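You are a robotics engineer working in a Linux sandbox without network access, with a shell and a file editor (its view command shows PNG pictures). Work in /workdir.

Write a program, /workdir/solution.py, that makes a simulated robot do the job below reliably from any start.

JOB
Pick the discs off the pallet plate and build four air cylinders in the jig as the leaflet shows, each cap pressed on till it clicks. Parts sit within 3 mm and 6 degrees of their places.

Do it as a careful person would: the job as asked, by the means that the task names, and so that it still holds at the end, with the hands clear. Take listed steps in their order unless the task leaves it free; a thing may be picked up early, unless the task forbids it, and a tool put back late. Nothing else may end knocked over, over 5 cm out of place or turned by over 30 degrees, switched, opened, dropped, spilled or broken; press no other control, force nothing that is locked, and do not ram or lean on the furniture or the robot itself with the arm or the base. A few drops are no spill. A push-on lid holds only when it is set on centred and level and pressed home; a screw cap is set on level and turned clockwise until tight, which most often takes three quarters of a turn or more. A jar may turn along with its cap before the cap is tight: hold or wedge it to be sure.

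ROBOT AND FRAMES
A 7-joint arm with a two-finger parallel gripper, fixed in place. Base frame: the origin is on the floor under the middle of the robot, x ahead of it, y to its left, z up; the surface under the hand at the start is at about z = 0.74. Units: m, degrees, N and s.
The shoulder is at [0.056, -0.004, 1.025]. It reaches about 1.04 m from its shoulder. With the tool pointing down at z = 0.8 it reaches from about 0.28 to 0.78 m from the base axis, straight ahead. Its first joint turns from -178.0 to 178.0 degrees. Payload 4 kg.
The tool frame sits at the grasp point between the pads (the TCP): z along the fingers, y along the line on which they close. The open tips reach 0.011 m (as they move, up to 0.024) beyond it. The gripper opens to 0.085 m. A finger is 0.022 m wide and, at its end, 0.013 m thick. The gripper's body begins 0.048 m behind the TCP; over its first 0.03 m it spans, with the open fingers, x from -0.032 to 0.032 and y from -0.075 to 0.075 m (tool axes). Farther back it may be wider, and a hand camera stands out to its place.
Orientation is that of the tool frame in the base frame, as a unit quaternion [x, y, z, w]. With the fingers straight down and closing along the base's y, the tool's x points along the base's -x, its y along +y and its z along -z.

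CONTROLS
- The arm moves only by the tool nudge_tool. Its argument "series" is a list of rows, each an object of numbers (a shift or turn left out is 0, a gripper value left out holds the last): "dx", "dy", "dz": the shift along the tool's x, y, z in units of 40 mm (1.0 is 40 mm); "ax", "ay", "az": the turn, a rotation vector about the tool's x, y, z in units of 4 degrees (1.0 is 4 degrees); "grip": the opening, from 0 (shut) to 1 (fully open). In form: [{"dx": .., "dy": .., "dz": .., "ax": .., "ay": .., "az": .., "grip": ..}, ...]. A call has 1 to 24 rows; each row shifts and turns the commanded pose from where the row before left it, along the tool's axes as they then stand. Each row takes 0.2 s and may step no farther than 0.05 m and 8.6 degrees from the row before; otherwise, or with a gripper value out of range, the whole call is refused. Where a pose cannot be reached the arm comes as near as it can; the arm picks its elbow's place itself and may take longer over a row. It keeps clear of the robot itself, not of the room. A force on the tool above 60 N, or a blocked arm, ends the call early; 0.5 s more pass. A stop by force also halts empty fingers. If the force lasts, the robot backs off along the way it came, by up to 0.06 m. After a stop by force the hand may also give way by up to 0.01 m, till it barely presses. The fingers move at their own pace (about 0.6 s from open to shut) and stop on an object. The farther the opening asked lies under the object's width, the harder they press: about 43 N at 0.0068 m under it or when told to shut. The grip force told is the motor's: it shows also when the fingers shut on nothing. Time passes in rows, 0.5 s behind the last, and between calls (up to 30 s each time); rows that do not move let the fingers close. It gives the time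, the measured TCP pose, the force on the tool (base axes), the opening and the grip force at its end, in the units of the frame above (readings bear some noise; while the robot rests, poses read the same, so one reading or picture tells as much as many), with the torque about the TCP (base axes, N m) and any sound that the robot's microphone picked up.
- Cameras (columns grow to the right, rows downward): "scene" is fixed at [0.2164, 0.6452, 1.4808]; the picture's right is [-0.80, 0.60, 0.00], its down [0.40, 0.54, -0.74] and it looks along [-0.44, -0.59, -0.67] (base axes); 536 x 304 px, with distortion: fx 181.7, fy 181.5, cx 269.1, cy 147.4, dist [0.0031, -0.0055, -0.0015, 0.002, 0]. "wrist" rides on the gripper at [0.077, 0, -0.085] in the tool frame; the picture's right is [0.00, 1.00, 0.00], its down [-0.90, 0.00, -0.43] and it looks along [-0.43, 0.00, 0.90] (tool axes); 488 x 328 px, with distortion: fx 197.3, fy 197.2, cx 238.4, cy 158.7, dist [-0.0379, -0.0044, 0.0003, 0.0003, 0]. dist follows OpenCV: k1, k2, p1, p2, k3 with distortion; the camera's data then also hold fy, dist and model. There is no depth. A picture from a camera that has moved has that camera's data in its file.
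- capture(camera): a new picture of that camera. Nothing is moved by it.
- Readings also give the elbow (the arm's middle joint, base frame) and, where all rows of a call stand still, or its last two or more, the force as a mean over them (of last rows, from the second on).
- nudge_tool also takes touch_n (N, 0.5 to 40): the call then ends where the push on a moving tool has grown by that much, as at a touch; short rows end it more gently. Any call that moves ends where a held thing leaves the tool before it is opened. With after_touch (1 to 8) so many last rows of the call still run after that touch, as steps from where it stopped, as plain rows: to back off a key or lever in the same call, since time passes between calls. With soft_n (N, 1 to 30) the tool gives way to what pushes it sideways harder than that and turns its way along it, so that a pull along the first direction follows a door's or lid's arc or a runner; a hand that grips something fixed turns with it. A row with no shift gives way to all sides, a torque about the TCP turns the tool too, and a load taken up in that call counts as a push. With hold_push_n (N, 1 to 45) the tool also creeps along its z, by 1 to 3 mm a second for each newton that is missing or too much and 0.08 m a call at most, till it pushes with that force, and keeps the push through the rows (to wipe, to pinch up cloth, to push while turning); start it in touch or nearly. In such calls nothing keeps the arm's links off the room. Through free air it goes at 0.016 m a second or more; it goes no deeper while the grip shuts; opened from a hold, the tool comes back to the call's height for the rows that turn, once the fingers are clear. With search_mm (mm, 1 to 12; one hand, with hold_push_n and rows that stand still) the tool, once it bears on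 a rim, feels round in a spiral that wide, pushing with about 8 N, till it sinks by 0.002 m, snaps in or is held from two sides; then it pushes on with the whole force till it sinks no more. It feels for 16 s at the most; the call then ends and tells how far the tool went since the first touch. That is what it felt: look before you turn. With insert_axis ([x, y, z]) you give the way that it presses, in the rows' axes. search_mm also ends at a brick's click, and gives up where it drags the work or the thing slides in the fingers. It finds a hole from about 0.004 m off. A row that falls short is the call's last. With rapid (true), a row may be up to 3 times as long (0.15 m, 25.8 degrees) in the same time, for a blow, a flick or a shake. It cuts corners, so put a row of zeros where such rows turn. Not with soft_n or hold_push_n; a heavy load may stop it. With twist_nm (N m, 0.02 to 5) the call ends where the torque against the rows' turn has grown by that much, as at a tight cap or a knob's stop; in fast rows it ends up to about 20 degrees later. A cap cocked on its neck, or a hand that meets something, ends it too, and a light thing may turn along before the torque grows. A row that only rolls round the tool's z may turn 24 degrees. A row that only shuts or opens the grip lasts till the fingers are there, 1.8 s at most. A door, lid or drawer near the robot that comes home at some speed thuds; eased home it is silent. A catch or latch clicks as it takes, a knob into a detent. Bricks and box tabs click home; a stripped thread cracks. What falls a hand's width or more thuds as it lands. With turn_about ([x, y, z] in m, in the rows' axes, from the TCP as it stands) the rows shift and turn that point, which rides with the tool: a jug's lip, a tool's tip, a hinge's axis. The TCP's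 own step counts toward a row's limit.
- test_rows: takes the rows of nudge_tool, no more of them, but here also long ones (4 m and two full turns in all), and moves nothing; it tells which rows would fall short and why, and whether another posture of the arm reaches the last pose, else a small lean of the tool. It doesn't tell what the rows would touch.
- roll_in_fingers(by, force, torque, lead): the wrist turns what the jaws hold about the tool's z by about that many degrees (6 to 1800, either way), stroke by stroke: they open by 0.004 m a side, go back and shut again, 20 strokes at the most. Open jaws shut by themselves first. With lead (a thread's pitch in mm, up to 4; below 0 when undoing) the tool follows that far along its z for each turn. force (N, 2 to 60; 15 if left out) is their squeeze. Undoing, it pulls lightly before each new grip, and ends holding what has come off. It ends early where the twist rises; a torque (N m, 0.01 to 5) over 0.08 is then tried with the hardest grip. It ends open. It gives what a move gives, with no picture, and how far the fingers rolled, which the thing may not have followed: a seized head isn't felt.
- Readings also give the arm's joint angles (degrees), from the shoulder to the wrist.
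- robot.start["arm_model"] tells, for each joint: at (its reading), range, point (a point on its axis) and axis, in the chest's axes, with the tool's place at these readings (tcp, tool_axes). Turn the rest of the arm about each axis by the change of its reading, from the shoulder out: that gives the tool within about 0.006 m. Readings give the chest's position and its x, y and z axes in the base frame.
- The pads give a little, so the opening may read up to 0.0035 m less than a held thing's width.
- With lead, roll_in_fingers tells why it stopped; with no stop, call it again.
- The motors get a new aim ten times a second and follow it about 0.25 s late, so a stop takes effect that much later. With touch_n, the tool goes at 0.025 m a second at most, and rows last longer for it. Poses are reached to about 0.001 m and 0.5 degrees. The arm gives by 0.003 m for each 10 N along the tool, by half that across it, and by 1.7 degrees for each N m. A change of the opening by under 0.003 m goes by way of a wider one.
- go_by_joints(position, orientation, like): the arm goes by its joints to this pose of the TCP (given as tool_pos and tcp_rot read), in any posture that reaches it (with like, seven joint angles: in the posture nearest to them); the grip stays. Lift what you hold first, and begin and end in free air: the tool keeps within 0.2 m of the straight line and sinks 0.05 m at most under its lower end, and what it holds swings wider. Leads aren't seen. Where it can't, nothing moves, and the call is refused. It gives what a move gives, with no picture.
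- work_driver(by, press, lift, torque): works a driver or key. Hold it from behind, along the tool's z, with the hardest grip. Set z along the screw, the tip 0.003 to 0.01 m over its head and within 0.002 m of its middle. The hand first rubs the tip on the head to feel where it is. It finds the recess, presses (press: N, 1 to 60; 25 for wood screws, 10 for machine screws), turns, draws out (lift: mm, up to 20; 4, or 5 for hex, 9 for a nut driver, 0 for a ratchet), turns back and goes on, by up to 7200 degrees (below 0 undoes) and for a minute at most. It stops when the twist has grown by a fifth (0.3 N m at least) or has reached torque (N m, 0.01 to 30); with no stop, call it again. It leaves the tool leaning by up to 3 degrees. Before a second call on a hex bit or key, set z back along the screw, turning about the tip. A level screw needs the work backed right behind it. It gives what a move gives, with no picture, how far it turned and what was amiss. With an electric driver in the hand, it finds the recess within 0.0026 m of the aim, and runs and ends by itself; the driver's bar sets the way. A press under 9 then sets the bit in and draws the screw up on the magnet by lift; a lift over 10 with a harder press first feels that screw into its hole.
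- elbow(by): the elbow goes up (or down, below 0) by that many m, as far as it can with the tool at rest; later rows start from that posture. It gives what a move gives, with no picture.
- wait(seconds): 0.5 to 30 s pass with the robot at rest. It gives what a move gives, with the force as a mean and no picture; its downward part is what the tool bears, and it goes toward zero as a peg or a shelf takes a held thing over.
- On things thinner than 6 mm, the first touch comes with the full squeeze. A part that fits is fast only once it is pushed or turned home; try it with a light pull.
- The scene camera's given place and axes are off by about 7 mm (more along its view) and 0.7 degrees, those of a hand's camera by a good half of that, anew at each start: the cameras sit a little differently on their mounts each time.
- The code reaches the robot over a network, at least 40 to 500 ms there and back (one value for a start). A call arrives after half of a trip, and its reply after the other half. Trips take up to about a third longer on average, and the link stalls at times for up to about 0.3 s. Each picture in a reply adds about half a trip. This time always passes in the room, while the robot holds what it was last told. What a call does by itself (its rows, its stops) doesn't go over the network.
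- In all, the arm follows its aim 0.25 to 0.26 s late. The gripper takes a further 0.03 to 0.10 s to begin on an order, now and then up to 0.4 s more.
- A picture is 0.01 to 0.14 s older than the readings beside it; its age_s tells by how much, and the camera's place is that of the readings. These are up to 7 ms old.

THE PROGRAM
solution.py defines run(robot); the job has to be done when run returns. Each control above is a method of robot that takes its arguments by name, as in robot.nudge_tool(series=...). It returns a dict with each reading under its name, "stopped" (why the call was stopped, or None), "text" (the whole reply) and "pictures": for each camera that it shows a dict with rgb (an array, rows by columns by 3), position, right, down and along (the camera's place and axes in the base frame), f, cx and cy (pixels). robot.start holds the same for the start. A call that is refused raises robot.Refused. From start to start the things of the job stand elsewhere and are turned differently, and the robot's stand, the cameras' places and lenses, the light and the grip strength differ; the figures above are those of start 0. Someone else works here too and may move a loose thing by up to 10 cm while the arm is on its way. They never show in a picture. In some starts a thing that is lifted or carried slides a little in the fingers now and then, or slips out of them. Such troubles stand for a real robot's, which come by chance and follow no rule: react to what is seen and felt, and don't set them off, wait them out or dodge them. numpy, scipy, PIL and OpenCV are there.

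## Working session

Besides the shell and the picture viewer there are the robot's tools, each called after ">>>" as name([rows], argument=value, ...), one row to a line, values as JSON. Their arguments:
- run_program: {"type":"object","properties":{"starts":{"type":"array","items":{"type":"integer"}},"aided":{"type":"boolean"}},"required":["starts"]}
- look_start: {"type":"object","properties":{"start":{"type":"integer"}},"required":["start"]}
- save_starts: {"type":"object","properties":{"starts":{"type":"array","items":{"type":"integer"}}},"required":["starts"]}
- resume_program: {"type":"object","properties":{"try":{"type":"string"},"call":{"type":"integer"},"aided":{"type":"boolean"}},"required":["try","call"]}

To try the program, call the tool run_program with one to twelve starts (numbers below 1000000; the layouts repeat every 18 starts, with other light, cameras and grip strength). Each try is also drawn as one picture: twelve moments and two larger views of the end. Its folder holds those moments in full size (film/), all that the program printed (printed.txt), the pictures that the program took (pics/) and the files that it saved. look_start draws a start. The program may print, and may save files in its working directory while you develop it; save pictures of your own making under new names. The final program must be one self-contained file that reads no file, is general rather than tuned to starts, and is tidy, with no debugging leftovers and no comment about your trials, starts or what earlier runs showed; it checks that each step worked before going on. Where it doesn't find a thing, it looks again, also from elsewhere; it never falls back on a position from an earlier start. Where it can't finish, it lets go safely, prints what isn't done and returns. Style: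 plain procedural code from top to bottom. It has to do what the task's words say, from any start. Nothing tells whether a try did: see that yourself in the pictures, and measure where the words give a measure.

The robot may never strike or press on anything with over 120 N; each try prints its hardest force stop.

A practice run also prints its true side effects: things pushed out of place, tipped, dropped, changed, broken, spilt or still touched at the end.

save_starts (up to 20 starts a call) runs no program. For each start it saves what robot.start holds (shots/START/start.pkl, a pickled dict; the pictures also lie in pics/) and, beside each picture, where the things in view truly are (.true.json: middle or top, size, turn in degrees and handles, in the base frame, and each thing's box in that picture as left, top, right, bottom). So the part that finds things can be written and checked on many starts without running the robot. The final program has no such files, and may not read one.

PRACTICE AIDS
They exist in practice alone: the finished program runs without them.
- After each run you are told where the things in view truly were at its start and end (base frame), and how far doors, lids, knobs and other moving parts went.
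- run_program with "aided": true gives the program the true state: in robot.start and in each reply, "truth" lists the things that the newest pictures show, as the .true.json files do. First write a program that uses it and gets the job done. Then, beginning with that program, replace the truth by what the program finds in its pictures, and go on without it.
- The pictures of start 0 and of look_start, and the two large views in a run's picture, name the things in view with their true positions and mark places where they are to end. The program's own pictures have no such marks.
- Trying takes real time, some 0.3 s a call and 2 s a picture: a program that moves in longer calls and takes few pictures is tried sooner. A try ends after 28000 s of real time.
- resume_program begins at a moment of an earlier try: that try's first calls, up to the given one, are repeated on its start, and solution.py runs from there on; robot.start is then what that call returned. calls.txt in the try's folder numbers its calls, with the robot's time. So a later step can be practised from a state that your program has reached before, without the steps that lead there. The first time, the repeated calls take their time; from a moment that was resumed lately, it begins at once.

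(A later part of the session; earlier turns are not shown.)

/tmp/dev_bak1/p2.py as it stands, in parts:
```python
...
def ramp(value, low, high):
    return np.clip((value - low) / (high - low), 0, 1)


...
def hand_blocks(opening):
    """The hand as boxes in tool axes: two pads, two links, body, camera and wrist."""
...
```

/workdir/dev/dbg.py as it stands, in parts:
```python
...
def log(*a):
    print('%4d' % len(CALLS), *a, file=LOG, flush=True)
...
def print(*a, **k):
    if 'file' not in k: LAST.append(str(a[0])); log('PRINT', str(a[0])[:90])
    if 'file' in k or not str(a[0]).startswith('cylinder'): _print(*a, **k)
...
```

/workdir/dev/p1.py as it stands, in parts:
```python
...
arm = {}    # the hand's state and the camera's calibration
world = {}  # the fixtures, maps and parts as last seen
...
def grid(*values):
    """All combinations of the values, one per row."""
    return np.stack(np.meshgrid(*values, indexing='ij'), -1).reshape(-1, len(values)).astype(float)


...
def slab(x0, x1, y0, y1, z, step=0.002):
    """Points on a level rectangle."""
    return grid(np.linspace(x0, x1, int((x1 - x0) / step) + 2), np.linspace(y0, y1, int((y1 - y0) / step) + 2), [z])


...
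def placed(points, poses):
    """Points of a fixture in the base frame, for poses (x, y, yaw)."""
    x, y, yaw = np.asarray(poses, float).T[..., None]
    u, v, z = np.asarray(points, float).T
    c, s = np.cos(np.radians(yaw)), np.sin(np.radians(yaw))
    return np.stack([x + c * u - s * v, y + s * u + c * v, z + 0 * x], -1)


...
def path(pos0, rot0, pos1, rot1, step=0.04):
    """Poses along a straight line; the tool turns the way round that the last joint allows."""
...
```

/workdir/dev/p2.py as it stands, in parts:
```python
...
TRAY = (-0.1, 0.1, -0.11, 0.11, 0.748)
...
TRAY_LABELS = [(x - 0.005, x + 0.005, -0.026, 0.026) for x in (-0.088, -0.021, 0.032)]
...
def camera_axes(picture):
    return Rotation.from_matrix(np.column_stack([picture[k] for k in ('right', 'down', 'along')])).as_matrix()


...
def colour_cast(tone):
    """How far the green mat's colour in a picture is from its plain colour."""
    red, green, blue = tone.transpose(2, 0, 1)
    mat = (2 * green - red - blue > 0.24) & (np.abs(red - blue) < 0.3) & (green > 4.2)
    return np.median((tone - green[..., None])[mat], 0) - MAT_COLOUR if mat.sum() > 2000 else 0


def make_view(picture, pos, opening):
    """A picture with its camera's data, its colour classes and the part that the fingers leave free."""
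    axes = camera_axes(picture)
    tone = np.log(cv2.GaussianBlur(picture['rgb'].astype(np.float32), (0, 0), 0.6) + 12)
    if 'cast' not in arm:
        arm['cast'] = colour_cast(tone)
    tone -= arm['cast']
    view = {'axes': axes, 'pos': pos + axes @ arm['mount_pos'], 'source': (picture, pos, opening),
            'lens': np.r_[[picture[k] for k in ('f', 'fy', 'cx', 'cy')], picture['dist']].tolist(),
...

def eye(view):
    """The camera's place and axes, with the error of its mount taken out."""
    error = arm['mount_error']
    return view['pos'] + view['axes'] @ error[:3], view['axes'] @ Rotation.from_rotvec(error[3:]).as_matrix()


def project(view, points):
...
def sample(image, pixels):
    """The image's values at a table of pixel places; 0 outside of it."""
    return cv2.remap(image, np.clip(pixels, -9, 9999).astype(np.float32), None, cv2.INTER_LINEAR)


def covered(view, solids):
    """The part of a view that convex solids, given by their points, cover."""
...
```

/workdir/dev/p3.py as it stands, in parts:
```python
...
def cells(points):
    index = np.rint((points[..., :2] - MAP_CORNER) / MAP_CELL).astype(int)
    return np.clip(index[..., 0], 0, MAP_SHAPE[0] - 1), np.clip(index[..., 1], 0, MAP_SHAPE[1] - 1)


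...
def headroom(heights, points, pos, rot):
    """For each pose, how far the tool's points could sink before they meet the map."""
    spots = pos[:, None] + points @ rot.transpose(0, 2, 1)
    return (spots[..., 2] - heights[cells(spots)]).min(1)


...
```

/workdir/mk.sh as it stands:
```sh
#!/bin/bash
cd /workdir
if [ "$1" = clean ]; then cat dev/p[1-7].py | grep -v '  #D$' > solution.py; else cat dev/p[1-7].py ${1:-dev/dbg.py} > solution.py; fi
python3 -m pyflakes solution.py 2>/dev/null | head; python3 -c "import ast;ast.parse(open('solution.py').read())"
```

```bash
cd /workdir && cat dev/off.py; sed -n 120,140p dev/dbg.py; ls runs/035_start96 | head; ls -la runs/035_start96/*.pkl
```

```text
# offline harness
import sys,pickle,time,json,glob,os
import numpy as np
np.set_printoptions(suppress=True,linewidth=170,precision=4)
def rgbv(G):
    f=G['make_view']; G['make_view']=lambda p,*a:{**f(p,*a),'rgb':p['rgb']}
def build(*parts):
    G={}
    exec(compile(''.join(open(f'/workdir/dev/{p}.py').read() for p in parts),'sol','exec'),G); 'make_view' in G and rgbv(G)
    return G
def open_data(G,path):
    d=pickle.load(open(path,'rb')); G['arm'].clear(); G['world'].clear(); G['arm']['clicks']=0
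    G['note'](d['start']); G['set_up_camera'](d['start'])
    def mk(v):
        if isinstance(v,list): return [mk(x) for x in v]
        if isinstance(v,dict) and 'picture' in v: return G['make_view'](v['picture'],v['pos'],v['opening'])
        if isinstance(v,dict): return {k:mk(x) for k,x in v.items()}
        return v
    return {k:(mk(v) if k!='start' else v) for k,v in d.items()}
def mosaic(G,views,centre,half,cell,key='rgb'):
    P=G['level_grid'](np.array(centre),half,cell); S=[];
    for v in views:
        uv=G['project'](v,P); f=G['sample'](v['free'],uv)>0.99
        im=G['sample'](v[key],uv).astype(np.float32); im[~f]=np.nan; S.append(im)
    import warnings; warnings.simplefilter('ignore')
    return np.nan_to_num(np.nanmedian(S,0))
TJ={0:None}
def truth_jig(d):
    D=np.array([t['centre'] for t in d['truth'] if t['name']=='cylinder disc']); return np.r_[D[:,:2].min(0)-[0.009,0.187],0]
def overlay(G,v,shape,pose,half=0.028,n=190,draw=True,centre=None):
    import cv2
    P=pose[:3] if centre is None else centre; uv=G['project'](v,P); o=G['eye'](v)[0]; s=half/np.linalg.norm(P-o)*197*2/n
    M=np.array([[s,0,uv[0]-s*n/2],[0,s,uv[1]-s*n/2]])
    im=cv2.warpAffine(v['rgb'],M,(n,n),flags=cv2.WARP_INVERSE_MAP|cv2.INTER_CUBIC)
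    if draw:
        pts,nr,L,outer=G['contour'](shape,pose[None],o,0.0)
        for q,l,ou in zip((G['project'](v,pts[0])-M[:,2])/s,L[0],outer[0]):
            if l>0: cv2.circle(im,(int(q[0]*16),int(q[1]*16)),16,(255,0,255) if ou else (255,255,0),-1,cv2.LINE_AA,4)
    return im
def kind_of(G,c,J):
    T=c['truth']; P=np.array(T['centre']); V=c['views']
    shape={'cylinder disc':'disc','rod piston':'piston','cylinder cap':'cap','return spring':'spring'}[T['name']]
    if T['size'][2]==0.022: shape='short disc'
    if shape=='disc': col='red' if P[0]-J[0]<0.04 else 'grey'
    elif shape=='piston': col='black' if np.mean([G['sample'](v['black'],G['project'](v,P[None,None])) for v in V])>0.4 else 'grey'
    else: col={'short disc':'black','cap':'blue','spring':'grey'}[shape]
    floor=0.786 if 'disc' in shape else (0.748 if T['foot_top_z'][0]>0.745 else 0.74)
    return shape,col,floor,P,V
def open_dump(G,run):
    D=pickle.load(open(f'/workdir/runs/{run}/dump.pkl','rb')); G['arm'].clear(); G['world'].clear(); G['arm'].update(D['arm']); G['world'].update(D['world']); G['map_fixtures']()
    return D
def load_item(G,it):
    G['world']['parts']=[dict(p) for p in it['parts']]
    return [G['make_view'](v['picture'],v['pos'],v['opening']) for v in it['views']]
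    pickle.dump(dict(calls=CALLS, dump=DUMP, world={k: world.get(k) for k in ('jig', 'tray', 'pallet', 'leaflet')},
                     arm={k: arm.get(k) for k in ('mount_pos', 'mount_rot', 'mount_error', 'cast')}), open('dump.pkl', 'wb'))
wrap_fn('seat_disc', lambda robot, p, n: log('SEAT DISC', mm(arm['pos'])), lambda r, t, robot, p, n: log('seated', mm(CALLS[-3][2]['tool_pos'][2] - tip_depth(0.024) - rim_of(n))))
OFFSET = 0.003; NOFEEL = True
_feel_in = feel_in
def feel_in(robot, opening):
    if NOFEEL and opening < 0.02: return log("NO FEEL")
    _feel_in(robot, opening)
def offset(robot, p, n):
    if STEPS[p['shape']] in (3,) and (world['step'], n, 'o') not in DROP['done']:
        DROP['done'].add((world['step'], n, 'o')); p['in_hand'][:3] += OFFSET * RING[drng.integers(24)]
wrap_fn('fit', offset)
calls.txt
dump.pkl
film
film.png
log.txt
pics
printed.txt
solution.py
-rw-r--r-- 1 agent agent 48998642 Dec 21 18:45 runs/035_start96/dump.pkl
```

```bash
cd /workdir && cp -r dev /tmp/dev_before_mem && grep -n "'tone'\]\|'shade'\]\|'free'\]\|'odd'\]\|'changed'\]\|view\[c\|view\[name\|'cream'\]" dev/p[1-7].py | cut -c1-170; (python dev/ev.py 035_start96 0-9999 v > /tmp/ev96_before.txt 2>&1 &) ; sleep 1; cat dev/sub.py
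```

```text
dev/p2.py:89:    view['cream'] = ramp(green - blue, 0.06, 0.11) * ramp(np.abs(green - red), 0.15, 0.08) * ramp(green, 4.5, 4.9)
dev/p2.py:91:        view['cream'] *= covered(view, [placed(slab(*TRAY, 0.01), world['tray'])])
dev/p2.py:98:    slopes = [cv2.Sobel(view['shade'], -1, *order, scale=1 / 8) for order in ((1, 0), (0, 1))]
dev/p2.py:100:    view['odd'] = oddness(view, picture['rgb'])
dev/p2.py:105:    view['free'] = cv2.erode(free, np.ones((9, 9)), borderValue=0).astype(np.float32)
dev/p2.py:111:    grey = 1 - np.max([view[name] for name in ('green', 'cream', 'blue', 'red')], 0)
dev/p2.py:112:    brightness = view['tone'][..., 1].copy()
dev/p2.py:117:        plain = brightness[view['cream'] > 0.5]
dev/p2.py:118:        blurred = np.log(255 * cv2.GaussianBlur(view['shade'][..., 1], (0, 0), 1.5))
dev/p2.py:148:    mask = np.zeros(view['tone'].shape[:2], np.float32)
dev/p2.py:168:                free = sample(view['free'], pixels)
dev/p2.py:169:                votes, seen = votes + free * (2 * sample(view[colour], pixels) - 1), seen + free
dev/p2.py:183:        if sample(source['free'], pixels).mean() < 0.9:
dev/p2.py:185:        red, _, blue = sample(source['tone'], pixels).transpose(2, 0, 1)
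dev/p4.py:64:        inner, around = sample(view['shade'], inside), sample(view['shade'], outside)
dev/p4.py:67:                 + 0.5 * outer * (sample(view[cue], inside) - sample(view[cue], outside)))
dev/p4.py:68:        free = sample(view['free'], outside)
dev/p4.py:122:        free = sample(view['free'], project(view, (point + 0.012 * RING)[None])).mean()
dev/p4.py:179:        mask = weight * sample(view['free'] * (1 - covered(view, solids)), pixels)
dev/p4.py:180:        votes, seen = votes + mask * sample(view[cue], pixels), seen + mask
dev/p4.py:181:        most = most + weight * sample(view['free'], pixels)
dev/p5.py:12:    tones = [sample(view['tone'], project(view, pose[:3] + inside[None] @ frame(pose[3:]).T))[0] for view in views]
dev/p5.py:122:    before = cv2.warpPerspective(earlier['tone'], warp, view['free'].shape[::-1], borderMode=cv2.BORDER_REPLICATE)
dev/p5.py:123:    before += np.median((view['tone'] - before)[covered(view, world['pieces']['jig']) > 0], 0)
dev/p5.py:125:    excess = np.maximum(view['tone'] - cv2.dilate(before, square), cv2.erode(before, square) - view['tone']).max(2)
dev/p7.py:140:    changed = np.mean([view['changed'][covered(view, [surface(part)[::7]]) > 0].mean() for view in views])
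dev/p7.py:159:        view['changed'] = changes(view, earlier)
dev/p7.py:174:        view['odd'] = np.where(jig, view['changed'] * (1 - finished_ones), view['odd'])
def sub(f,a,b):
    f='/workdir/dev/'+f+'.py'; s=open(f).read(); assert s.count(a)==1,(f,a,s.count(a)); open(f,'w').write(s.replace(a,b))
```

```bash
cd /workdir && python - <<'E'
import sys; sys.path.insert(0,'dev'); from sub import sub
s=open('dev/p2.py').read()
a=s.index('def make_view'); b=s.index('def eye(')
new='''def packed(shares):
    """A map of shares from 0 to 1 as bytes, to save memory."""
    return np.rint(255 * shares).astype(np.uint8)


def tone_of(view):
    return np.log(255 * view['shade'])


def make_view(picture, pos, opening):
    """A picture with its camera's data, its colour classes and the part that the fingers leave free."""
    axes = camera_axes(picture)
    tone = np.log(cv2.GaussianBlur(picture['rgb'].astype(np.float32), (0, 0), 0.6) + 12)
    if 'cast' not in arm:
        arm['cast'] = colour_cast(tone)
    tone -= arm['cast']
    view = {'axes': axes, 'pos': pos + axes @ arm['mount_pos'], 'source': (picture, pos, opening),
            'lens': np.r_[[picture[k] for k in ('f', 'fy', 'cx', 'cy')], picture['dist']].tolist(),
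            'shade': np.exp(tone) / 255}
    red, green, blue = tone.transpose(2, 0, 1)
    slopes = [cv2.Sobel(view['shade'], -1, *order, scale=1 / 8) for order in ((1, 0), (0, 1))]
    maps = {'green': ramp(green - red, 0.1, 0.17) * ramp(green - blue, 0.03, 0.1),
            'cream': ramp(green - blue, 0.06, 0.11) * ramp(np.abs(green - red), 0.15, 0.08) * ramp(green, 4.5, 4.9),
            'pale': ramp(green - red, 0.17, 0.1) * ramp(red, 4.5, 4.9),
            'yellow': ramp(np.minimum(red, green) - blue, 0.35, 0.7),
            'blue': ramp(blue - red, 0.15, 0.45),
            'red': ramp(red - green, 0.2, 0.5),
            'black': ramp(tone.max(2), 4.6, 4.2),
            'plain': np.zeros_like(red),
            'edge': np.tanh(np.sqrt(np.square(slopes).sum((0, 3))) / 0.08)}
    if 'tray' in world:
        maps['cream'] *= covered(view, [placed(slab(*TRAY, 0.01), world['tray'])])
    maps['odd'] = oddness(view, maps, picture['rgb'])
    free = np.ones(red.shape, np.uint8)
    for block in hand_blocks(opening)[:4] + [[(-0.02, 0.02), (-0.075, 0.075), (-0.08, -0.048)]]:
        corners = project(view, pos + grid(*block) @ arm['mount_rot'] @ axes.T)
        cv2.fillConvexPoly(free, cv2.convexHull(np.clip(corners, -3000, 3000).astype(np.int32)), 0)
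    maps['free'] = cv2.erode(free, np.ones((9, 9)), borderValue=0)
    return {**view, **{name: packed(shares) for name, shares in maps.items()}}


def oddness(view, maps, rgb):
    """Where a view may show a silver or black part: grey but no glare, finely patterned, or dark on a label."""
    grey = 1 - np.max([maps[name] for name in ('green', 'cream', 'blue', 'red')], 0)
    brightness = tone_of(view)[..., 1].copy()
    pattern = np.sqrt(np.abs(cv2.cornerMinEigenVal(brightness, 5)))
    odd = np.maximum(grey * ramp(rgb.max(2).astype(np.float32), 252, 240), ramp(pattern, 0.02, 0.06))
    if 'tray' in world:
        labels = covered(view, [placed(slab(*label, TRAY[4]), world['tray']) for label in TRAY_LABELS]) > 0
        plain = brightness[maps['cream'] > 0.5]
        blurred = np.log(255 * cv2.GaussianBlur(view['shade'][..., 1], (0, 0), 1.5))
        odd[labels] = ramp(blurred - (np.median(plain) if len(plain) else 5.5), -0.25, -0.55)[labels]
    return odd


'''
open('dev/p2.py','w').write(s[:a]+new+s[b:])
sub('p2','''    """The image's values at a table of pixel places; 0 outside of it."""
    return cv2.remap(image, np.clip(pixels, -9, 9999).astype(np.float32), None, cv2.INTER_LINEAR)
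''','''    """The image's values at a table of pixel places, packed ones as shares again; 0 outside of it."""
    values = cv2.remap(image, np.clip(pixels, -9, 9999).astype(np.float32), None, cv2.INTER_LINEAR)
    return values / np.float32(255) if image.dtype == np.uint8 else values
''')
sub('p2',"view['tone'].shape[:2]","view['shade'].shape[:2]")
sub('p2',"sample(source['tone'], pixels)","sample(tone_of(source), pixels)")
sub('p4',"view['free'] * (1 - covered(view, solids))","view['free'] * (covered(view, solids) == 0)")
sub('p5',"sample(view['tone'], project(view, pose","sample(tone_of(view), project(view, pose")
sub('p5','''    before = cv2.warpPerspective(earlier['tone'], warp, view['free'].shape[::-1], borderMode=cv2.BORDER_REPLICATE)
    before += np.median((view['tone'] - before)[covered(view, world['pieces']['jig']) > 0], 0)
''','''    now = tone_of(view)
    before = cv2.warpPerspective(tone_of(earlier), warp, now.shape[1::-1], borderMode=cv2.BORDER_REPLICATE)
    before += np.median((now - before)[covered(view, world['pieces']['jig']) > 0], 0)
''')
sub('p5',"np.maximum(view['tone'] - cv2.dilate(before, square), cv2.erode(before, square) - view['tone'])","np.maximum(now - cv2.dilate(before, square), cv2.erode(before, square) - now)")
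sub('p7',"np.where(jig, view['changed'] * (1 - finished_ones), view['odd'])","np.where(jig, packed(view['changed'] * (1 - finished_ones)), view['odd'])")
sub('p3','''    spots = pos[:, None] + points @ rot.transpose(0, 2, 1)
    return (spots[..., 2] - heights[cells(spots)]).min(1)
''','''    room = np.empty(len(pos))
    for first in range(0, len(pos), 100):
        batch = slice(first, first + 100)
        spots = pos[batch, None] + points @ rot[batch].transpose(0, 2, 1)
        room[batch] = (spots[..., 2] - heights[cells(spots)]).min(1)
    return room
''')
E
grep -n "'tone'" dev/p[1-7].py dev/dbg.py; python dev/t60.py; python -c "import numpy,cv2;print(numpy.__version__,cv2.__version__)"
```

```text
import ('92240 kB', '92240 kB')
maps ('139848 kB', '151724 kB')
17 views ('207144 kB', '207144 kB')
{'shade': (dtype('float32'), 1875), 'green': (dtype('uint8'), 156), 'cream': (dtype('uint8'), 156), 'pale': (dtype('uint8'), 156), 'yellow': (dtype('uint8'), 156), 'blue': (dtype('uint8'), 156), 'red': (dtype('uint8'), 156), 'black': (dtype('uint8'), 156), 'plain': (dtype('uint8'), 156), 'edge': (dtype('uint8'), 156), 'odd': (dtype('uint8'), 156), 'free': (dtype('uint8'), 156), 'rgb': (dtype('uint8'), 468)}
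pallet_discs ('208352 kB', '208352 kB')
stains ('218284 kB', '218284 kB')
fit_part ('218496 kB', '218496 kB')
fit_part ('218504 kB', '218504 kB')
fit_part ('218512 kB', '218512 kB')
stains ('218516 kB', '218516 kB')
fit_part ('218528 kB', '218528 kB')
stains ('218544 kB', '218544 kB')
fit_part ('218740 kB', '218740 kB')
fit_part ('218744 kB', '218744 kB')
fit_part ('218764 kB', '218764 kB')
fit_part ('218768 kB', '218768 kB')
find ('218776 kB', '218776 kB') 54.242786626999994 16
fixture ('218964 kB', '218964 kB')
grasp ('204600 kB', '230840 kB')
grasp ('204612 kB', '230848 kB')
2.3.5 4.12.0
```

```bash
cd /workdir && timeout 560 python dev/ev.py 035_start96 0-9999 v > /tmp/ev96_after.txt 2>&1; pgrep -f ev.py; wc -l /tmp/ev96_*.txt; diff <(cut -c1-260 /tmp/ev96_before.txt) <(cut -c1-260 /tmp/ev96_after.txt) | head -40
```

```text
  28 /tmp/ev96_after.txt
  28 /tmp/ev96_before.txt
  56 total
1c1
< 60 f 17 rDI[9,187,59] T0 L0.62/0.00 e0.6 T0 | bSH[71,187,57] T0 L0.59/0.00 e0.4 T0 | rDI[10,314,59] T0 L0.58/0.00 e1.2 T0 | sDI[72,314,59] T0 L0.30/0.00 e1.2 T0 | bCA[-94,-229,4] T0 L0.47/0.00 e1.0 T0 | bCA[96,-36,9] T22 L0.47/0.00 e0.8 T24 | bCA[122,-404,4] T
---
> 60 f 17 rDI[9,187,59] T0 L0.62/0.00 e0.6 T0 | bSH[71,187,57] T0 L0.59/0.00 e0.4 T0 | rDI[10,314,59] T0 L0.58/0.00 e1.1 T0 | sDI[72,314,59] T0 L0.30/0.00 e1.2 T0 | bCA[-94,-229,4] T0 L0.47/0.00 e1.0 T0 | bCA[96,-36,9] T22 L0.47/0.00 e0.8 T24 | bCA[122,-404,4] T
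3c3
< 86 f 2 bSH[72,187,57] T0 L0.39/0.00 e0.4 T0
---
> 86 f 2 bSH[72,187,57] T0 L0.39/0.00 e0.5 T0
8c8
< 184 f 3 bCA[96,-36,9] T22 L0.47/0.00 e0.7 T24 | sPI[153,-94,16] T0 L0.45/0.00 e0.8 T0
---
> 184 f 3 bCA[96,-36,9] T22 L0.47/0.00 e0.7 T24 | sPI[153,-94,16] T0 L0.45/0.00 e0.9 T0
13c13
< 288 f 3 sSP[190,-228,6] T0 L0.44/0.00 e0.8 T0
---
> 288 f 3 sSP[190,-228,6] T0 L0.38/0.00 e0.7 T0
16c16
< 359 f 3 sSP[35,-402,6] T0 L0.37/0.00 e1.1 T0
---
> 359 f 3 sSP[35,-402,6] T0 L0.37/0.00 e1.2 T0
20c20
< 511 f 3 bCA[220,-410,4] T0 L0.45/0.00 e0.7 T0
---
> 511 f 3 bCA[220,-410,4] T0 L0.45/0.00 e0.6 T0
27,28c27,28
< 670 f 3 bCA[-89,159,4] T0 L0.44/0.00 e0.5 T0
< 705 c 4 1ca* 0.39/0.67 b 2ca* 0.36/0.68 b 3ca* 0.38/0.72 b 4ca* 0.40/0.71 b
---
> 670 f 3 bCA[-89,159,4] T0 L0.44/0.00 e0.4 T0
> 705 c 4 1ca* 0.38/0.67 b 2ca* 0.35/0.67 b 3ca* 0.38/0.72 b 4ca* 0.40/0.71 b
```

```bash
cd /workdir && ./mk.sh clean && awk 'length>120' solution.py | wc -l && cp solution.py /tmp/solution_v2.py && (nohup bash -c 'for i in $(seq 1 1500); do echo $(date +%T) $(free -m | awk "/Mem/{print \$3,\$7}"); sleep 5; done' > /tmp/mem.log 2>&1 &)
```

```text
0
```

>>> run_program(starts=[212,213,214,215,216,217,218,219,220,221,222,223], aided=false)

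```text
start 212: the program ran to its end; ended at 1277 s after 627 calls; force stops 0; side effects: none; picture: runs/037_start212/film.png
truly, at the start (base frame, m): cylinder disc middle [0.609, 0.333, 0.798], turned -90.0 degrees; rod piston middle [0.8, -0.177, 0.755], turned 92.0 degrees; return spring middle [0.757, 0.056, 0.745], turned 145.0 degrees; cylinder disc middle [0.671, 0.207, 0.797], turned -90.0 degrees; rod piston middle [0.747, -0.081, 0.755], turned -47.0 degrees; return spring middle [0.71, 0.057, 0.745], turned 160.0 degrees; cylinder disc middle [0.671, 0.333, 0.798], turned -90.0 degrees; rod piston middle [0.649, -0.388, 0.755], turned -162.0 degrees; return spring middle [0.636, -0.183, 0.753], turned -127.0 degrees; cylinder disc middle [0.609, 0.207, 0.798], turned -90.0 degrees; rod piston middle [0.864, -0.199, 0.755], turned 107.0 degrees; return spring middle [0.67, -0.084, 0.745], turned 25.0 degrees; cylinder cap middle [0.575, -0.102, 0.744], turned 36.0 degrees; cylinder cap middle [0.75, -0.363, 0.748], turned -80.0 degrees; cylinder cap middle [0.658, -0.24, 0.752], turned 90.0 degrees; cylinder cap middle [0.64, -0.016, 0.761], turned -122.0 degrees
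truly, at the end (base frame, m): cylinder disc middle [0.638, -0.018, 0.768], turned -89.0 degrees; rod piston middle [0.562, 0.058, 0.776], turned 100.0 degrees; cylinder disc middle [0.563, -0.019, 0.767], turned -90.0 degrees; rod piston middle [0.638, 0.057, 0.776], turned -47.0 degrees; cylinder disc middle [0.638, 0.057, 0.768], turned -97.0 degrees; rod piston middle [0.563, -0.018, 0.776], turned -170.0 degrees; cylinder disc middle [0.562, 0.058, 0.768], turned -105.0 degrees; rod piston middle [0.637, -0.018, 0.776], turned -178.0 degrees; cylinder cap middle [0.563, -0.019, 0.781], turned 44.0 degrees; cylinder cap middle [0.638, 0.057, 0.781], turned -73.0 degrees; cylinder cap middle [0.562, 0.058, 0.781], turned 97.0 degrees; cylinder cap middle [0.638, -0.018, 0.781], turned -132.0 degrees; pallet plate middle [0.64, 0.27, 0.767], turned 0.0 degrees; leaflet middle [0.899, 0.094, 0.873], turned -92.0 degrees
All four cylinders are built.

start 213: the program ran to its end; ended at 1318 s after 667 calls; force stops 0; side effects: none; picture: runs/037_start213/film.png
truly, at the start (base frame, m): cylinder disc middle [0.559, 0.433, 0.798], turned -90.0 degrees; rod piston middle [0.535, -0.244, 0.763], turned 175.0 degrees; return spring middle [0.818, -0.191, 0.745], turned 36.0 degrees; cylinder disc middle [0.621, 0.307, 0.797], turned -90.0 degrees; rod piston middle [0.51, -0.123, 0.763], turned -86.0 degrees; return spring middle [0.472, 0.014, 0.745], turned 71.0 degrees; cylinder disc middle [0.621, 0.433, 0.798], turned -90.0 degrees; rod piston middle [0.459, -0.159, 0.755], turned -85.0 degrees; return spring middle [0.779, -0.136, 0.745], turned 167.0 degrees; cylinder disc middle [0.559, 0.307, 0.798], turned -90.0 degrees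; rod piston middle [0.425, -0.24, 0.755], turned 70.0 degrees; return spring middle [0.561, -0.035, 0.753], turned 27.0 degrees; cylinder cap middle [0.702, -0.279, 0.744], turned 77.0 degrees; cylinder cap middle [0.603, -0.244, 0.752], turned -135.0 degrees; cylinder cap middle [0.655, 0.007, 0.744], turned 65.0 degrees; cylinder cap middle [0.666, 0.127, 0.744], turned 93.0 degrees
truly, at the end (base frame, m): cylinder disc middle [0.588, 0.082, 0.768], turned -89.0 degrees; rod piston middle [0.588, 0.083, 0.776], turned 175.0 degrees; cylinder disc middle [0.512, 0.082, 0.767], turned -88.0 degrees; rod piston middle [0.587, 0.158, 0.776], turned -48.0 degrees; cylinder disc middle [0.587, 0.158, 0.768], turned -119.0 degrees; rod piston middle [0.512, 0.082, 0.776], turned -85.0 degrees; cylinder disc middle [0.513, 0.158, 0.768], turned -89.0 degrees; rod piston middle [0.513, 0.157, 0.776], turned 71.0 degrees; cylinder cap middle [0.512, 0.082, 0.781], turned 72.0 degrees; cylinder cap middle [0.587, 0.158, 0.781], turned -140.0 degrees; cylinder cap middle [0.513, 0.158, 0.781], turned 56.0 degrees; cylinder cap middle [0.588, 0.082, 0.781], turned 58.0 degrees; leaflet middle [0.82, 0.125, 0.873], turned -91.0 degrees; pallet plate middle [0.59, 0.37, 0.767], turned 0.0 degrees
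cylinder 3, cap: the cap did not meet its seat
All four cylinders are built.

start 214: the program ran to its end; ended at 1006 s after 554 calls; force stops 0; side effects: none; picture: runs/037_start214/film.png
truly, at the start (base frame, m): cylinder disc middle [0.509, 0.383, 0.798], turned -90.0 degrees; rod piston middle [0.59, -0.149, 0.763], turned 71.0 degrees; return spring middle [0.718, -0.271, 0.745], turned 120.0 degrees; cylinder disc middle [0.571, 0.257, 0.797], turned -90.0 degrees; rod piston middle [0.613, -0.089, 0.763], turned 6.0 degrees; cylinder disc middle [0.571, 0.383, 0.798], turned -90.0 degrees; rod piston middle [0.675, -0.18, 0.755], turned -159.0 degrees; return spring middle [0.486, -0.28, 0.753], turned 121.0 degrees; cylinder disc middle [0.509, 0.257, 0.798], turned -90.0 degrees; rod piston middle [0.347, 0.115, 0.755], turned -67.0 degrees; return spring middle [0.483, -0.05, 0.745], turned 135.0 degrees; cylinder cap middle [0.583, -0.315, 0.746], turned -144.0 degrees; cylinder cap middle [0.629, -0.009, 0.744], turned -58.0 degrees; cylinder cap middle [0.519, -0.219, 0.752], turned 103.0 degrees; cylinder cap middle [0.47, -0.133, 0.752], turned -22.0 degrees; leaflet middle [0.791, 0.082, 0.873], turned -93.0 degrees
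truly, at the end (base frame, m): cylinder disc middle [0.537, 0.032, 0.768], turned -89.0 degrees; rod piston middle [0.537, 0.032, 0.776], turned 71.0 degrees; cylinder disc middle [0.462, 0.033, 0.767], turned -84.0 degrees; rod piston middle [0.538, 0.107, 0.776], turned 35.0 degrees; cylinder disc middle [0.537, 0.108, 0.768], turned -98.0 degrees; rod piston middle [0.462, 0.033, 0.776], turned -159.0 degrees; cylinder disc middle [0.462, 0.107, 0.768], turned -105.0 degrees; rod piston middle [0.462, 0.107, 0.776], turned -67.0 degrees; cylinder cap middle [0.537, 0.032, 0.781], turned -143.0 degrees; cylinder cap middle [0.537, 0.108, 0.781], turned -35.0 degrees; cylinder cap middle [0.462, 0.107, 0.781], turned 103.0 degrees; cylinder cap middle [0.462, 0.033, 0.78], turned -22.0 degrees; pallet plate middle [0.54, 0.32, 0.767], turned 0.0 degrees; leaflet middle [0.791, 0.082, 0.873], turned -93.0 degrees
cylinder 1, spring: the fingers did not close on the part
All four cylinders are built.

start 215: the program ran to its end; ended at 2244 s after 1198 calls; force stops 0; side effects: none; picture: runs/037_start215/film.png
truly, at the start (base frame, m): cylinder disc middle [0.609, 0.233, 0.798], turned -90.0 degrees; rod piston middle [0.462, -0.293, 0.755], turned 92.0 degrees; return spring middle [0.662, -0.272, 0.753], turned -139.0 degrees; cylinder disc middle [0.671, 0.107, 0.797], turned -90.0 degrees; rod piston middle [0.63, -0.465, 0.755], turned 15.0 degrees; return spring middle [0.548, -0.472, 0.745], turned -107.0 degrees; cylinder disc middle [0.671, 0.233, 0.798], turned -90.0 degrees; rod piston middle [0.467, -0.143, 0.755], turned -76.0 degrees; cylinder disc middle [0.609, 0.107, 0.798], turned -90.0 degrees; rod piston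 middle [0.709, -0.216, 0.755], turned 128.0 degrees; return spring middle [0.769, -0.43, 0.747], turned 83.0 degrees; cylinder cap middle [0.54, -0.414, 0.746], turned -48.0 degrees; cylinder cap middle [0.748, 0.002, 0.744], turned 37.0 degrees; cylinder cap middle [0.63, -0.351, 0.752], turned -37.0 degrees; cylinder cap middle [0.604, -0.277, 0.752], turned 82.0 degrees; pallet plate middle [0.64, 0.17, 0.767], turned 0.0 degrees
truly, at the end (base frame, m): cylinder disc middle [0.638, -0.117, 0.768], turned -80.0 degrees; rod piston middle [0.462, -0.293, 0.755], turned 92.0 degrees; return spring middle [0.662, -0.272, 0.753], turned -139.0 degrees; cylinder disc middle [0.671, 0.107, 0.797], turned -90.0 degrees; rod piston middle [0.63, -0.465, 0.755], turned 15.0 degrees; return spring middle [0.548, -0.472, 0.745], turned -107.0 degrees; cylinder disc middle [0.671, 0.233, 0.798], turned -90.0 degrees; rod piston middle [0.467, -0.143, 0.755], turned -76.0 degrees; return spring middle [0.762, -0.157, 0.745], turned -38.0 degrees; cylinder disc middle [0.562, -0.042, 0.768], turned -96.0 degrees; rod piston middle [0.709, -0.216, 0.755], turned 128.0 degrees; return spring middle [0.769, -0.43, 0.747], turned 83.0 degrees; cylinder cap middle [0.54, -0.414, 0.746], turned -48.0 degrees; cylinder cap middle [0.748, 0.002, 0.744], turned 37.0 degrees; cylinder cap middle [0.63, -0.351, 0.752], turned -37.0 degrees; cylinder cap middle [0.604, -0.277, 0.752], turned 82.0 degrees
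cylinder 2, short disc: no place to look from
cylinder 3, disc: no place to look from
cylinder 3, disc: no place to look from
cylinder 3, disc: no place to look from
cylinder 3, disc: no place to look from
cylinder 3, disc: no place to look from
cylinder 3, disc: no place to look from
cylinder 3, disc: no place to look from
cylinder 3, disc: no place to look from
cylinder 3, disc: no place to look from
cylinder 3, disc: no place to look from
cylinder 3, disc: no place to look from
cylinder 3, disc: no place to look from
cylinder 3, disc: no place to look from
cylinder 3, disc: no place to look from
cylinder 3, disc: no place to look from
cylinder 3, disc: no place to look from
cylinder 3, disc: no place to look from
cylinder 3, disc: no place to look from
cylinder 3, disc: no place to look from
cylinder 3, disc: no place to look from
cylinder 3, disc: no place to look from
cylinder 3, disc: no place to look from
cylinder 3, disc: no place to look from
cylinder 3, disc: no place to look from
cylinder 3, disc: no place to look from
cylinder 2, short disc: no place to look from
cylinder 3, disc: no place to look from
cylinder 3, disc: no place to look from
cylinder 3, disc: no place to look from
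cylinder 3, disc: no place to look from
cylinder 3, disc: no place to look from
cylinder 3, disc: no place to look from
cylinder 3, disc: no place to look from
cylinder 3, disc: no place to look from
cylinder 3, disc: no place to look from
cylinder 3, disc: no place to look from
cylinder 3, disc: no place to look from
cylinder 3, disc: no place to look from
Stopped: a step could not be finished.
Not done on cylinder 1: fit the black piston, fit the silver spring, fit the blue cap, press the cap home.
Not done on cylinder 2: fit the black short disc, fit the silver piston, fit the silver spring, fit the blue cap, press the cap home.
Not done on cylinder 3: fit the silver disc, fit the silver piston, fit the silver spring, fit the blue cap, press the cap home.
Not done on cylinder 4: fit the black piston, fit the silver spring, fit the blue cap, press the cap home.

start 216: the program ran to its end; ended at 1157 s after 625 calls; force stops 0; side effects: none; picture: runs/037_start216/film.png
truly, at the start (base frame, m): cylinder disc middle [0.509, 0.283, 0.798], turned -90.0 degrees; rod piston middle [0.38, -0.377, 0.755], turned -113.0 degrees; return spring middle [0.76, -0.244, 0.745], turned -114.0 degrees; cylinder disc middle [0.571, 0.157, 0.797], turned -90.0 degrees; rod piston middle [0.509, -0.367, 0.763], turned -151.0 degrees; return spring middle [0.692, -0.348, 0.745], turned 98.0 degrees; cylinder disc middle [0.571, 0.283, 0.798], turned -90.0 degrees; rod piston middle [0.527, -0.302, 0.763], turned -59.0 degrees; return spring middle [0.603, -0.15, 0.745], turned 177.0 degrees; cylinder disc middle [0.509, 0.157, 0.798], turned -90.0 degrees; rod piston middle [0.465, -0.28, 0.763], turned 112.0 degrees; return spring middle [0.541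, -0.437, 0.745], turned -75.0 degrees; cylinder cap middle [0.583, -0.305, 0.752], turned -87.0 degrees; cylinder cap middle [0.404, -0.23, 0.744], turned 95.0 degrees; cylinder cap middle [0.651, -0.447, 0.744], turned 175.0 degrees; cylinder cap middle [0.661, -0.215, 0.75], turned -103.0 degrees
truly, at the end (base frame, m): cylinder disc middle [0.538, -0.069, 0.768], turned -86.0 degrees; rod piston middle [0.462, 0.007, 0.776], turned -112.0 degrees; cylinder disc middle [0.461, -0.068, 0.767], turned -89.0 degrees; rod piston middle [0.461, -0.069, 0.776], turned -120.0 degrees; cylinder disc middle [0.539, 0.008, 0.768], turned -112.0 degrees; rod piston middle [0.539, 0.007, 0.776], turned -59.0 degrees; cylinder disc middle [0.462, 0.007, 0.768], turned -112.0 degrees; rod piston middle [0.538, -0.069, 0.776], turned 134.0 degrees; cylinder cap middle [0.461, -0.068, 0.781], turned -79.0 degrees; cylinder cap middle [0.462, 0.007, 0.781], turned 90.0 degrees; cylinder cap middle [0.538, -0.069, 0.781], turned 168.0 degrees; cylinder cap middle [0.539, 0.008, 0.781], turned -64.0 degrees; pallet plate middle [0.54, 0.22, 0.767], turned 0.0 degrees; leaflet middle [0.751, 0.109, 0.873], turned -93.0 degrees
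All four cylinders are built.

start 217: the program ran to its end; ended at 1331 s after 734 calls; force stops 0; side effects: none; picture: runs/037_start217/film.png
truly, at the start (base frame, m): cylinder disc middle [0.609, 0.333, 0.798], turned -90.0 degrees; rod piston middle [0.497, -0.211, 0.755], turned 3.0 degrees; return spring middle [0.687, -0.238, 0.753], turned -42.0 degrees; cylinder disc middle [0.671, 0.207, 0.797], turned -90.0 degrees; rod piston middle [0.611, -0.32, 0.763], turned -141.0 degrees; return spring middle [0.58, -0.219, 0.753], turned -148.0 degrees; cylinder disc middle [0.671, 0.333, 0.798], turned -90.0 degrees; rod piston middle [0.641, -0.199, 0.763], turned 173.0 degrees; return spring middle [0.453, -0.021, 0.745], turned 167.0 degrees; cylinder disc middle [0.609, 0.207, 0.798], turned -90.0 degrees; rod piston middle [0.468, -0.076, 0.755], turned 91.0 degrees; return spring middle [0.679, -0.095, 0.745], turned 98.0 degrees; cylinder cap middle [0.773, -0.041, 0.744], turned -32.0 degrees; cylinder cap middle [0.765, -0.293, 0.749], turned -33.0 degrees; cylinder cap middle [0.519, -0.33, 0.744], turned -168.0 degrees; cylinder cap middle [0.688, -0.137, 0.752], turned 114.0 degrees
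truly, at the end (base frame, m): cylinder disc middle [0.637, -0.018, 0.768], turned -98.0 degrees; rod piston middle [0.637, -0.018, 0.776], turned 3.0 degrees; cylinder disc middle [0.562, -0.018, 0.767], turned -90.0 degrees; rod piston middle [0.562, -0.018, 0.776], turned -149.0 degrees; cylinder disc middle [0.638, 0.057, 0.768], turned -94.0 degrees; rod piston middle [0.638, 0.056, 0.776], turned -165.0 degrees; cylinder disc middle [0.561, 0.058, 0.768], turned -100.0 degrees; rod piston middle [0.562, 0.058, 0.776], turned 98.0 degrees; cylinder cap middle [0.637, -0.018, 0.781], turned 27.0 degrees; cylinder cap middle [0.638, 0.057, 0.781], turned 6.0 degrees; cylinder cap middle [0.561, 0.058, 0.781], turned -122.0 degrees; cylinder cap middle [0.562, -0.018, 0.781], turned 113.0 degrees; pallet plate middle [0.64, 0.27, 0.767], turned 0.0 degrees; leaflet middle [0.914, 0.02, 0.873], turned -90.0 degrees
All four cylinders are built.

start 218: the program ran to its end; ended at 1224 s after 571 calls; force stops 0; side effects: none; picture: runs/037_start218/film.png
truly, at the start (base frame, m): cylinder disc middle [0.509, 0.383, 0.798], turned -90.0 degrees; return spring middle [0.567, -0.128, 0.753], turned 89.0 degrees; cylinder disc middle [0.571, 0.257, 0.797], turned -90.0 degrees; rod piston middle [0.545, -0.184, 0.763], turned -151.0 degrees; return spring middle [0.564, -0.309, 0.747], turned 178.0 degrees; cylinder disc middle [0.571, 0.383, 0.798], turned -90.0 degrees; rod piston middle [0.508, -0.329, 0.755], turned -94.0 degrees; return spring middle [0.595, 0.106, 0.745], turned 85.0 degrees; cylinder disc middle [0.509, 0.257, 0.798], turned -90.0 degrees; rod piston middle [0.648, -0.065, 0.755], turned -19.0 degrees; return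 spring middle [0.456, -0.181, 0.753], turned 32.0 degrees; cylinder cap middle [0.569, -0.056, 0.744], turned -28.0 degrees; cylinder cap middle [0.618, 0.019, 0.744], turned -139.0 degrees; cylinder cap middle [0.627, -0.358, 0.744], turned 94.0 degrees; cylinder cap middle [0.42, -0.245, 0.744], turned -7.0 degrees; leaflet middle [0.804, 0.03, 0.873], turned -90.0 degrees
truly, at the end (base frame, m): cylinder disc middle [0.538, 0.032, 0.768], turned -87.0 degrees; rod piston middle [0.538, 0.032, 0.776], turned -41.0 degrees; cylinder disc middle [0.463, 0.031, 0.767], turned -93.0 degrees; rod piston middle [0.538, 0.107, 0.776], turned -151.0 degrees; cylinder disc middle [0.538, 0.107, 0.768], turned -93.0 degrees; rod piston middle [0.463, 0.031, 0.776], turned -49.0 degrees; cylinder disc middle [0.462, 0.107, 0.768], turned -103.0 degrees; rod piston middle [0.462, 0.107, 0.776], turned -19.0 degrees; cylinder cap middle [0.462, 0.107, 0.781], turned -21.0 degrees; cylinder cap middle [0.463, 0.031, 0.779], turned -139.0 degrees; cylinder cap middle [0.538, 0.107, 0.781], turned 95.0 degrees; cylinder cap middle [0.538, 0.032, 0.781], turned -16.0 degrees; pallet plate middle [0.54, 0.32, 0.767], turned 0.0 degrees; leaflet middle [0.804, 0.03, 0.873], turned -90.0 degrees
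All four cylinders are built.

start 219: the program ran to its end; ended at 1023 s after 537 calls; force stops 0; side effects: none; picture: runs/037_start219/film.png
truly, at the start (base frame, m): cylinder disc middle [0.559, 0.283, 0.798], turned -90.0 degrees; rod piston middle [0.639, -0.136, 0.755], turned -34.0 degrees; cylinder disc middle [0.621, 0.157, 0.797], turned -90.0 degrees; rod piston middle [0.748, -0.425, 0.755], turned -7.0 degrees; return spring middle [0.584, -0.227, 0.753], turned -136.0 degrees; cylinder disc middle [0.621, 0.283, 0.798], turned -90.0 degrees; rod piston middle [0.533, -0.337, 0.763], turned 73.0 degrees; return spring middle [0.408, -0.133, 0.745], turned -91.0 degrees; cylinder disc middle [0.559, 0.157, 0.798], turned -90.0 degrees; rod piston middle [0.588, -0.35, 0.763], turned 87.0 degrees; return spring middle [0.607, -0.278, 0.753], turned -58.0 degrees; cylinder cap middle [0.693, 0.073, 0.744], turned 23.0 degrees; cylinder cap middle [0.683, -0.05, 0.744], turned 78.0 degrees; cylinder cap middle [0.484, -0.409, 0.744], turned 47.0 degrees; cylinder cap middle [0.428, -0.152, 0.744], turned 78.0 degrees; pallet plate middle [0.59, 0.22, 0.767], turned 0.0 degrees
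truly, at the end (base frame, m): cylinder disc middle [0.587, -0.068, 0.768], turned -90.0 degrees; rod piston middle [0.587, -0.068, 0.776], turned -13.0 degrees; cylinder disc middle [0.511, -0.068, 0.767], turned -80.0 degrees; rod piston middle [0.511, -0.068, 0.776], turned 90.0 degrees; cylinder disc middle [0.588, 0.008, 0.768], turned -111.0 degrees; rod piston middle [0.589, 0.009, 0.776], turned 73.0 degrees; cylinder disc middle [0.513, 0.008, 0.768], turned -112.0 degrees; rod piston middle [0.513, 0.009, 0.776], turned 87.0 degrees; cylinder cap middle [0.588, 0.008, 0.781], turned 18.0 degrees; cylinder cap middle [0.511, -0.068, 0.779], turned 77.0 degrees; cylinder cap middle [0.513, 0.008, 0.781], turned 40.0 degrees; cylinder cap middle [0.587, -0.068, 0.781], turned 78.0 degrees; pallet plate middle [0.59, 0.22, 0.767], turned 0.0 degrees; leaflet middle [0.846, 0.095, 0.873], turned -94.0 degrees
All four cylinders are built.

start 220: the program ran to its end; ended at 1105 s after 530 calls; force stops 0; side effects: none; picture: runs/037_start220/film.png
truly, at the start (base frame, m): cylinder disc middle [0.509, 0.333, 0.798], turned -90.0 degrees; rod piston middle [0.659, -0.003, 0.755], turned -129.0 degrees; return spring middle [0.459, -0.257, 0.753], turned -79.0 degrees; cylinder disc middle [0.571, 0.207, 0.797], turned -90.0 degrees; rod piston middle [0.646, -0.263, 0.763], turned -155.0 degrees; return spring middle [0.722, -0.211, 0.745], turned 102.0 degrees; cylinder disc middle [0.571, 0.333, 0.798], turned -90.0 degrees; rod piston middle [0.483, -0.362, 0.76], turned -7.0 degrees; return spring middle [0.585, -0.092, 0.745], turned -7.0 degrees; cylinder disc middle [0.509, 0.207, 0.798], turned -90.0 degrees; rod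 piston middle [0.338, -0.144, 0.755], turned 63.0 degrees; return spring middle [0.51, -0.153, 0.753], turned -41.0 degrees; cylinder cap middle [0.402, 0.022, 0.755], turned 144.0 degrees; cylinder cap middle [0.653, -0.069, 0.744], turned -126.0 degrees; cylinder cap middle [0.576, -0.236, 0.752], turned -19.0 degrees; cylinder cap middle [0.707, -0.265, 0.744], turned 178.0 degrees
truly, at the end (base frame, m): cylinder disc middle [0.537, -0.017, 0.768], turned -91.0 degrees; rod piston middle [0.537, -0.018, 0.776], turned -136.0 degrees; cylinder disc middle [0.462, -0.019, 0.767], turned -89.0 degrees; rod piston middle [0.462, -0.018, 0.776], turned -156.0 degrees; cylinder disc middle [0.538, 0.057, 0.768], turned -99.0 degrees; rod piston middle [0.537, 0.056, 0.776], turned 1.0 degrees; cylinder disc middle [0.461, 0.058, 0.768], turned -104.0 degrees; rod piston middle [0.462, 0.058, 0.776], turned 64.0 degrees; cylinder cap middle [0.537, -0.017, 0.781], turned -123.0 degrees; cylinder cap middle [0.461, 0.058, 0.781], turned -133.0 degrees; cylinder cap middle [0.538, 0.057, 0.781], turned -18.0 degrees; cylinder cap middle [0.462, -0.019, 0.781], turned 178.0 degrees; pallet plate middle [0.54, 0.27, 0.767], turned 0.0 degrees; leaflet middle [0.805, 0.03, 0.873], turned -88.0 degrees
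All four cylinders are built.

start 221: the program ran to its end; ended at 1113 s after 583 calls; force stops 0; side effects: none; picture: runs/037_start221/film.png
truly, at the start (base frame, m): cylinder disc middle [0.509, 0.333, 0.798], turned -90.0 degrees; rod piston middle [0.629, -0.416, 0.755], turned 12.0 degrees; return spring middle [0.487, -0.261, 0.753], turned 64.0 degrees; cylinder disc middle [0.571, 0.207, 0.797], turned -90.0 degrees; rod piston middle [0.573, -0.4, 0.755], turned 43.0 degrees; return spring middle [0.379, -0.281, 0.745], turned -97.0 degrees; cylinder disc middle [0.571, 0.333, 0.798], turned -90.0 degrees; rod piston middle [0.647, -0.084, 0.755], turned -47.0 degrees; return spring middle [0.76, -0.256, 0.745], turned -32.0 degrees; cylinder disc middle [0.509, 0.207, 0.798], turned -90.0 degrees; rod piston middle [0.64, 0.107, 0.755], turned -40.0 degrees; return spring middle [0.633, -0.198, 0.753], turned 16.0 degrees; cylinder cap middle [0.54, -0.255, 0.753], turned 88.0 degrees; cylinder cap middle [0.561, -0.175, 0.756], turned -117.0 degrees; cylinder cap middle [0.435, -0.118, 0.744], turned -112.0 degrees; cylinder cap middle [0.694, -0.264, 0.744], turned 135.0 degrees
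truly, at the end (base frame, m): cylinder disc middle [0.539, -0.018, 0.768], turned -94.0 degrees; rod piston middle [0.461, 0.056, 0.776], turned -42.0 degrees; cylinder disc middle [0.463, -0.018, 0.767], turned -91.0 degrees; rod piston middle [0.463, -0.019, 0.776], turned 88.0 degrees; cylinder disc middle [0.538, 0.058, 0.768], turned -105.0 degrees; rod piston middle [0.537, 0.057, 0.776], turned -46.0 degrees; cylinder disc middle [0.462, 0.057, 0.768], turned -105.0 degrees; rod piston middle [0.539, -0.018, 0.776], turned -41.0 degrees; cylinder cap middle [0.539, -0.018, 0.781], turned 86.0 degrees; cylinder cap middle [0.461, 0.057, 0.781], turned -109.0 degrees; cylinder cap middle [0.463, -0.018, 0.781], turned -113.0 degrees; cylinder cap middle [0.538, 0.058, 0.781], turned 139.0 degrees; pallet plate middle [0.54, 0.27, 0.767], turned 0.0 degrees; leaflet middle [0.782, 0.041, 0.873], turned -90.0 degrees
cylinder 4, disc: the disc did not meet its seat
All four cylinders are built.

start 222: the program ran to its end; ended at 1280 s after 707 calls; force stops 0; side effects: none; picture: runs/037_start222/film.png
truly, at the start (base frame, m): cylinder disc middle [0.559, 0.333, 0.798], turned -90.0 degrees; rod piston middle [0.631, -0.253, 0.763], turned -169.0 degrees; return spring middle [0.546, -0.29, 0.753], turned 127.0 degrees; cylinder disc middle [0.621, 0.207, 0.797], turned -90.0 degrees; rod piston middle [0.703, -0.075, 0.755], turned -83.0 degrees; return spring middle [0.451, -0.356, 0.745], turned 161.0 degrees; cylinder disc middle [0.621, 0.333, 0.798], turned -90.0 degrees; rod piston middle [0.457, -0.416, 0.755], turned 121.0 degrees; return spring middle [0.739, -0.208, 0.745], turned 46.0 degrees; cylinder disc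 middle [0.559, 0.207, 0.798], turned -90.0 degrees; rod piston middle [0.511, -0.143, 0.763], turned 90.0 degrees; return spring middle [0.584, -0.383, 0.745], turned -47.0 degrees; cylinder cap middle [0.645, -0.016, 0.749], turned -171.0 degrees; cylinder cap middle [0.535, 0.116, 0.754], turned 74.0 degrees; cylinder cap middle [0.455, -0.208, 0.744], turned -66.0 degrees; cylinder cap middle [0.671, -0.384, 0.744], turned 104.0 degrees
truly, at the end (base frame, m): cylinder disc middle [0.588, -0.018, 0.768], turned -90.0 degrees; rod piston middle [0.512, 0.057, 0.776], turned -168.0 degrees; cylinder disc middle [0.512, -0.019, 0.767], turned -89.0 degrees; rod piston middle [0.513, -0.018, 0.776], turned -91.0 degrees; cylinder disc middle [0.588, 0.057, 0.768], turned -89.0 degrees; rod piston middle [0.588, 0.057, 0.776], turned 175.0 degrees; cylinder disc middle [0.511, 0.057, 0.768], turned -96.0 degrees; rod piston middle [0.587, -0.018, 0.776], turned 97.0 degrees; cylinder cap middle [0.512, -0.019, 0.781], turned 131.0 degrees; cylinder cap middle [0.588, -0.018, 0.781], turned -73.0 degrees; cylinder cap middle [0.511, 0.057, 0.781], turned -67.0 degrees; cylinder cap middle [0.588, 0.057, 0.781], turned 119.0 degrees; pallet plate middle [0.59, 0.27, 0.767], turned 0.0 degrees; leaflet middle [0.842, 0.105, 0.873], turned -88.0 degrees
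cylinder 3, disc: stopped in row 1: the held thing left the tool; the commanded pose is now the measured one
cylinder 3, spring: stopped in row 2: the held thing left the tool; the commanded pose is now the measured one
All four cylinders are built.

start 223: the program ran to its end; ended at 1352 s after 744 calls; force stops 0; side effects: none; picture: runs/037_start223/film.png
truly, at the start (base frame, m): cylinder disc middle [0.459, 0.233, 0.798], turned -90.0 degrees; rod piston middle [0.52, -0.291, 0.763], turned -153.0 degrees; return spring middle [0.543, -0.106, 0.745], turned 60.0 degrees; cylinder disc middle [0.521, 0.107, 0.797], turned -90.0 degrees; rod piston middle [0.585, -0.13, 0.755], turned 175.0 degrees; return spring middle [0.499, -0.386, 0.753], turned -146.0 degrees; cylinder disc middle [0.521, 0.233, 0.798], turned -90.0 degrees; rod piston middle [0.312, -0.364, 0.755], turned 86.0 degrees; cylinder disc middle [0.459, 0.107, 0.798], turned -90.0 degrees; rod piston middle [0.587, -0.191, 0.755], turned -172.0 degrees; return spring middle [0.541, -0.533, 0.745], turned 103.0 degrees; cylinder cap middle [0.423, -0.506, 0.744], turned -161.0 degrees; cylinder cap middle [0.351, -0.062, 0.754], turned 83.0 degrees; cylinder cap middle [0.662, -0.383, 0.744], turned -77.0 degrees; cylinder cap middle [0.396, -0.368, 0.749], turned 178.0 degrees; leaflet middle [0.754, -0.066, 0.873], turned -89.0 degrees
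truly, at the end (base frame, m): cylinder disc middle [0.489, -0.118, 0.768], turned -121.0 degrees; rod piston middle [0.413, -0.042, 0.776], turned -160.0 degrees; cylinder disc middle [0.412, -0.117, 0.767], turned -90.0 degrees; rod piston middle [0.488, -0.042, 0.776], turned -179.0 degrees; cylinder disc middle [0.488, -0.042, 0.768], turned -82.0 degrees; rod piston middle [0.413, -0.117, 0.776], turned 131.0 degrees; cylinder disc middle [0.413, -0.042, 0.768], turned -115.0 degrees; rod piston middle [0.489, -0.118, 0.776], turned -158.0 degrees; cylinder cap middle [0.412, -0.117, 0.781], turned -160.0 degrees; cylinder cap middle [0.489, -0.118, 0.781], turned 132.0 degrees; cylinder cap middle [0.488, -0.042, 0.781], turned -69.0 degrees; cylinder cap middle [0.413, -0.042, 0.781], turned 179.0 degrees; pallet plate middle [0.49, 0.17, 0.767], turned 0.0 degrees; leaflet middle [0.754, -0.066, 0.873], turned -89.0 degrees
cylinder 3, disc: stopped in row 2: the held thing left the tool; the commanded pose is now the measured one
All four cylinders are built.
```

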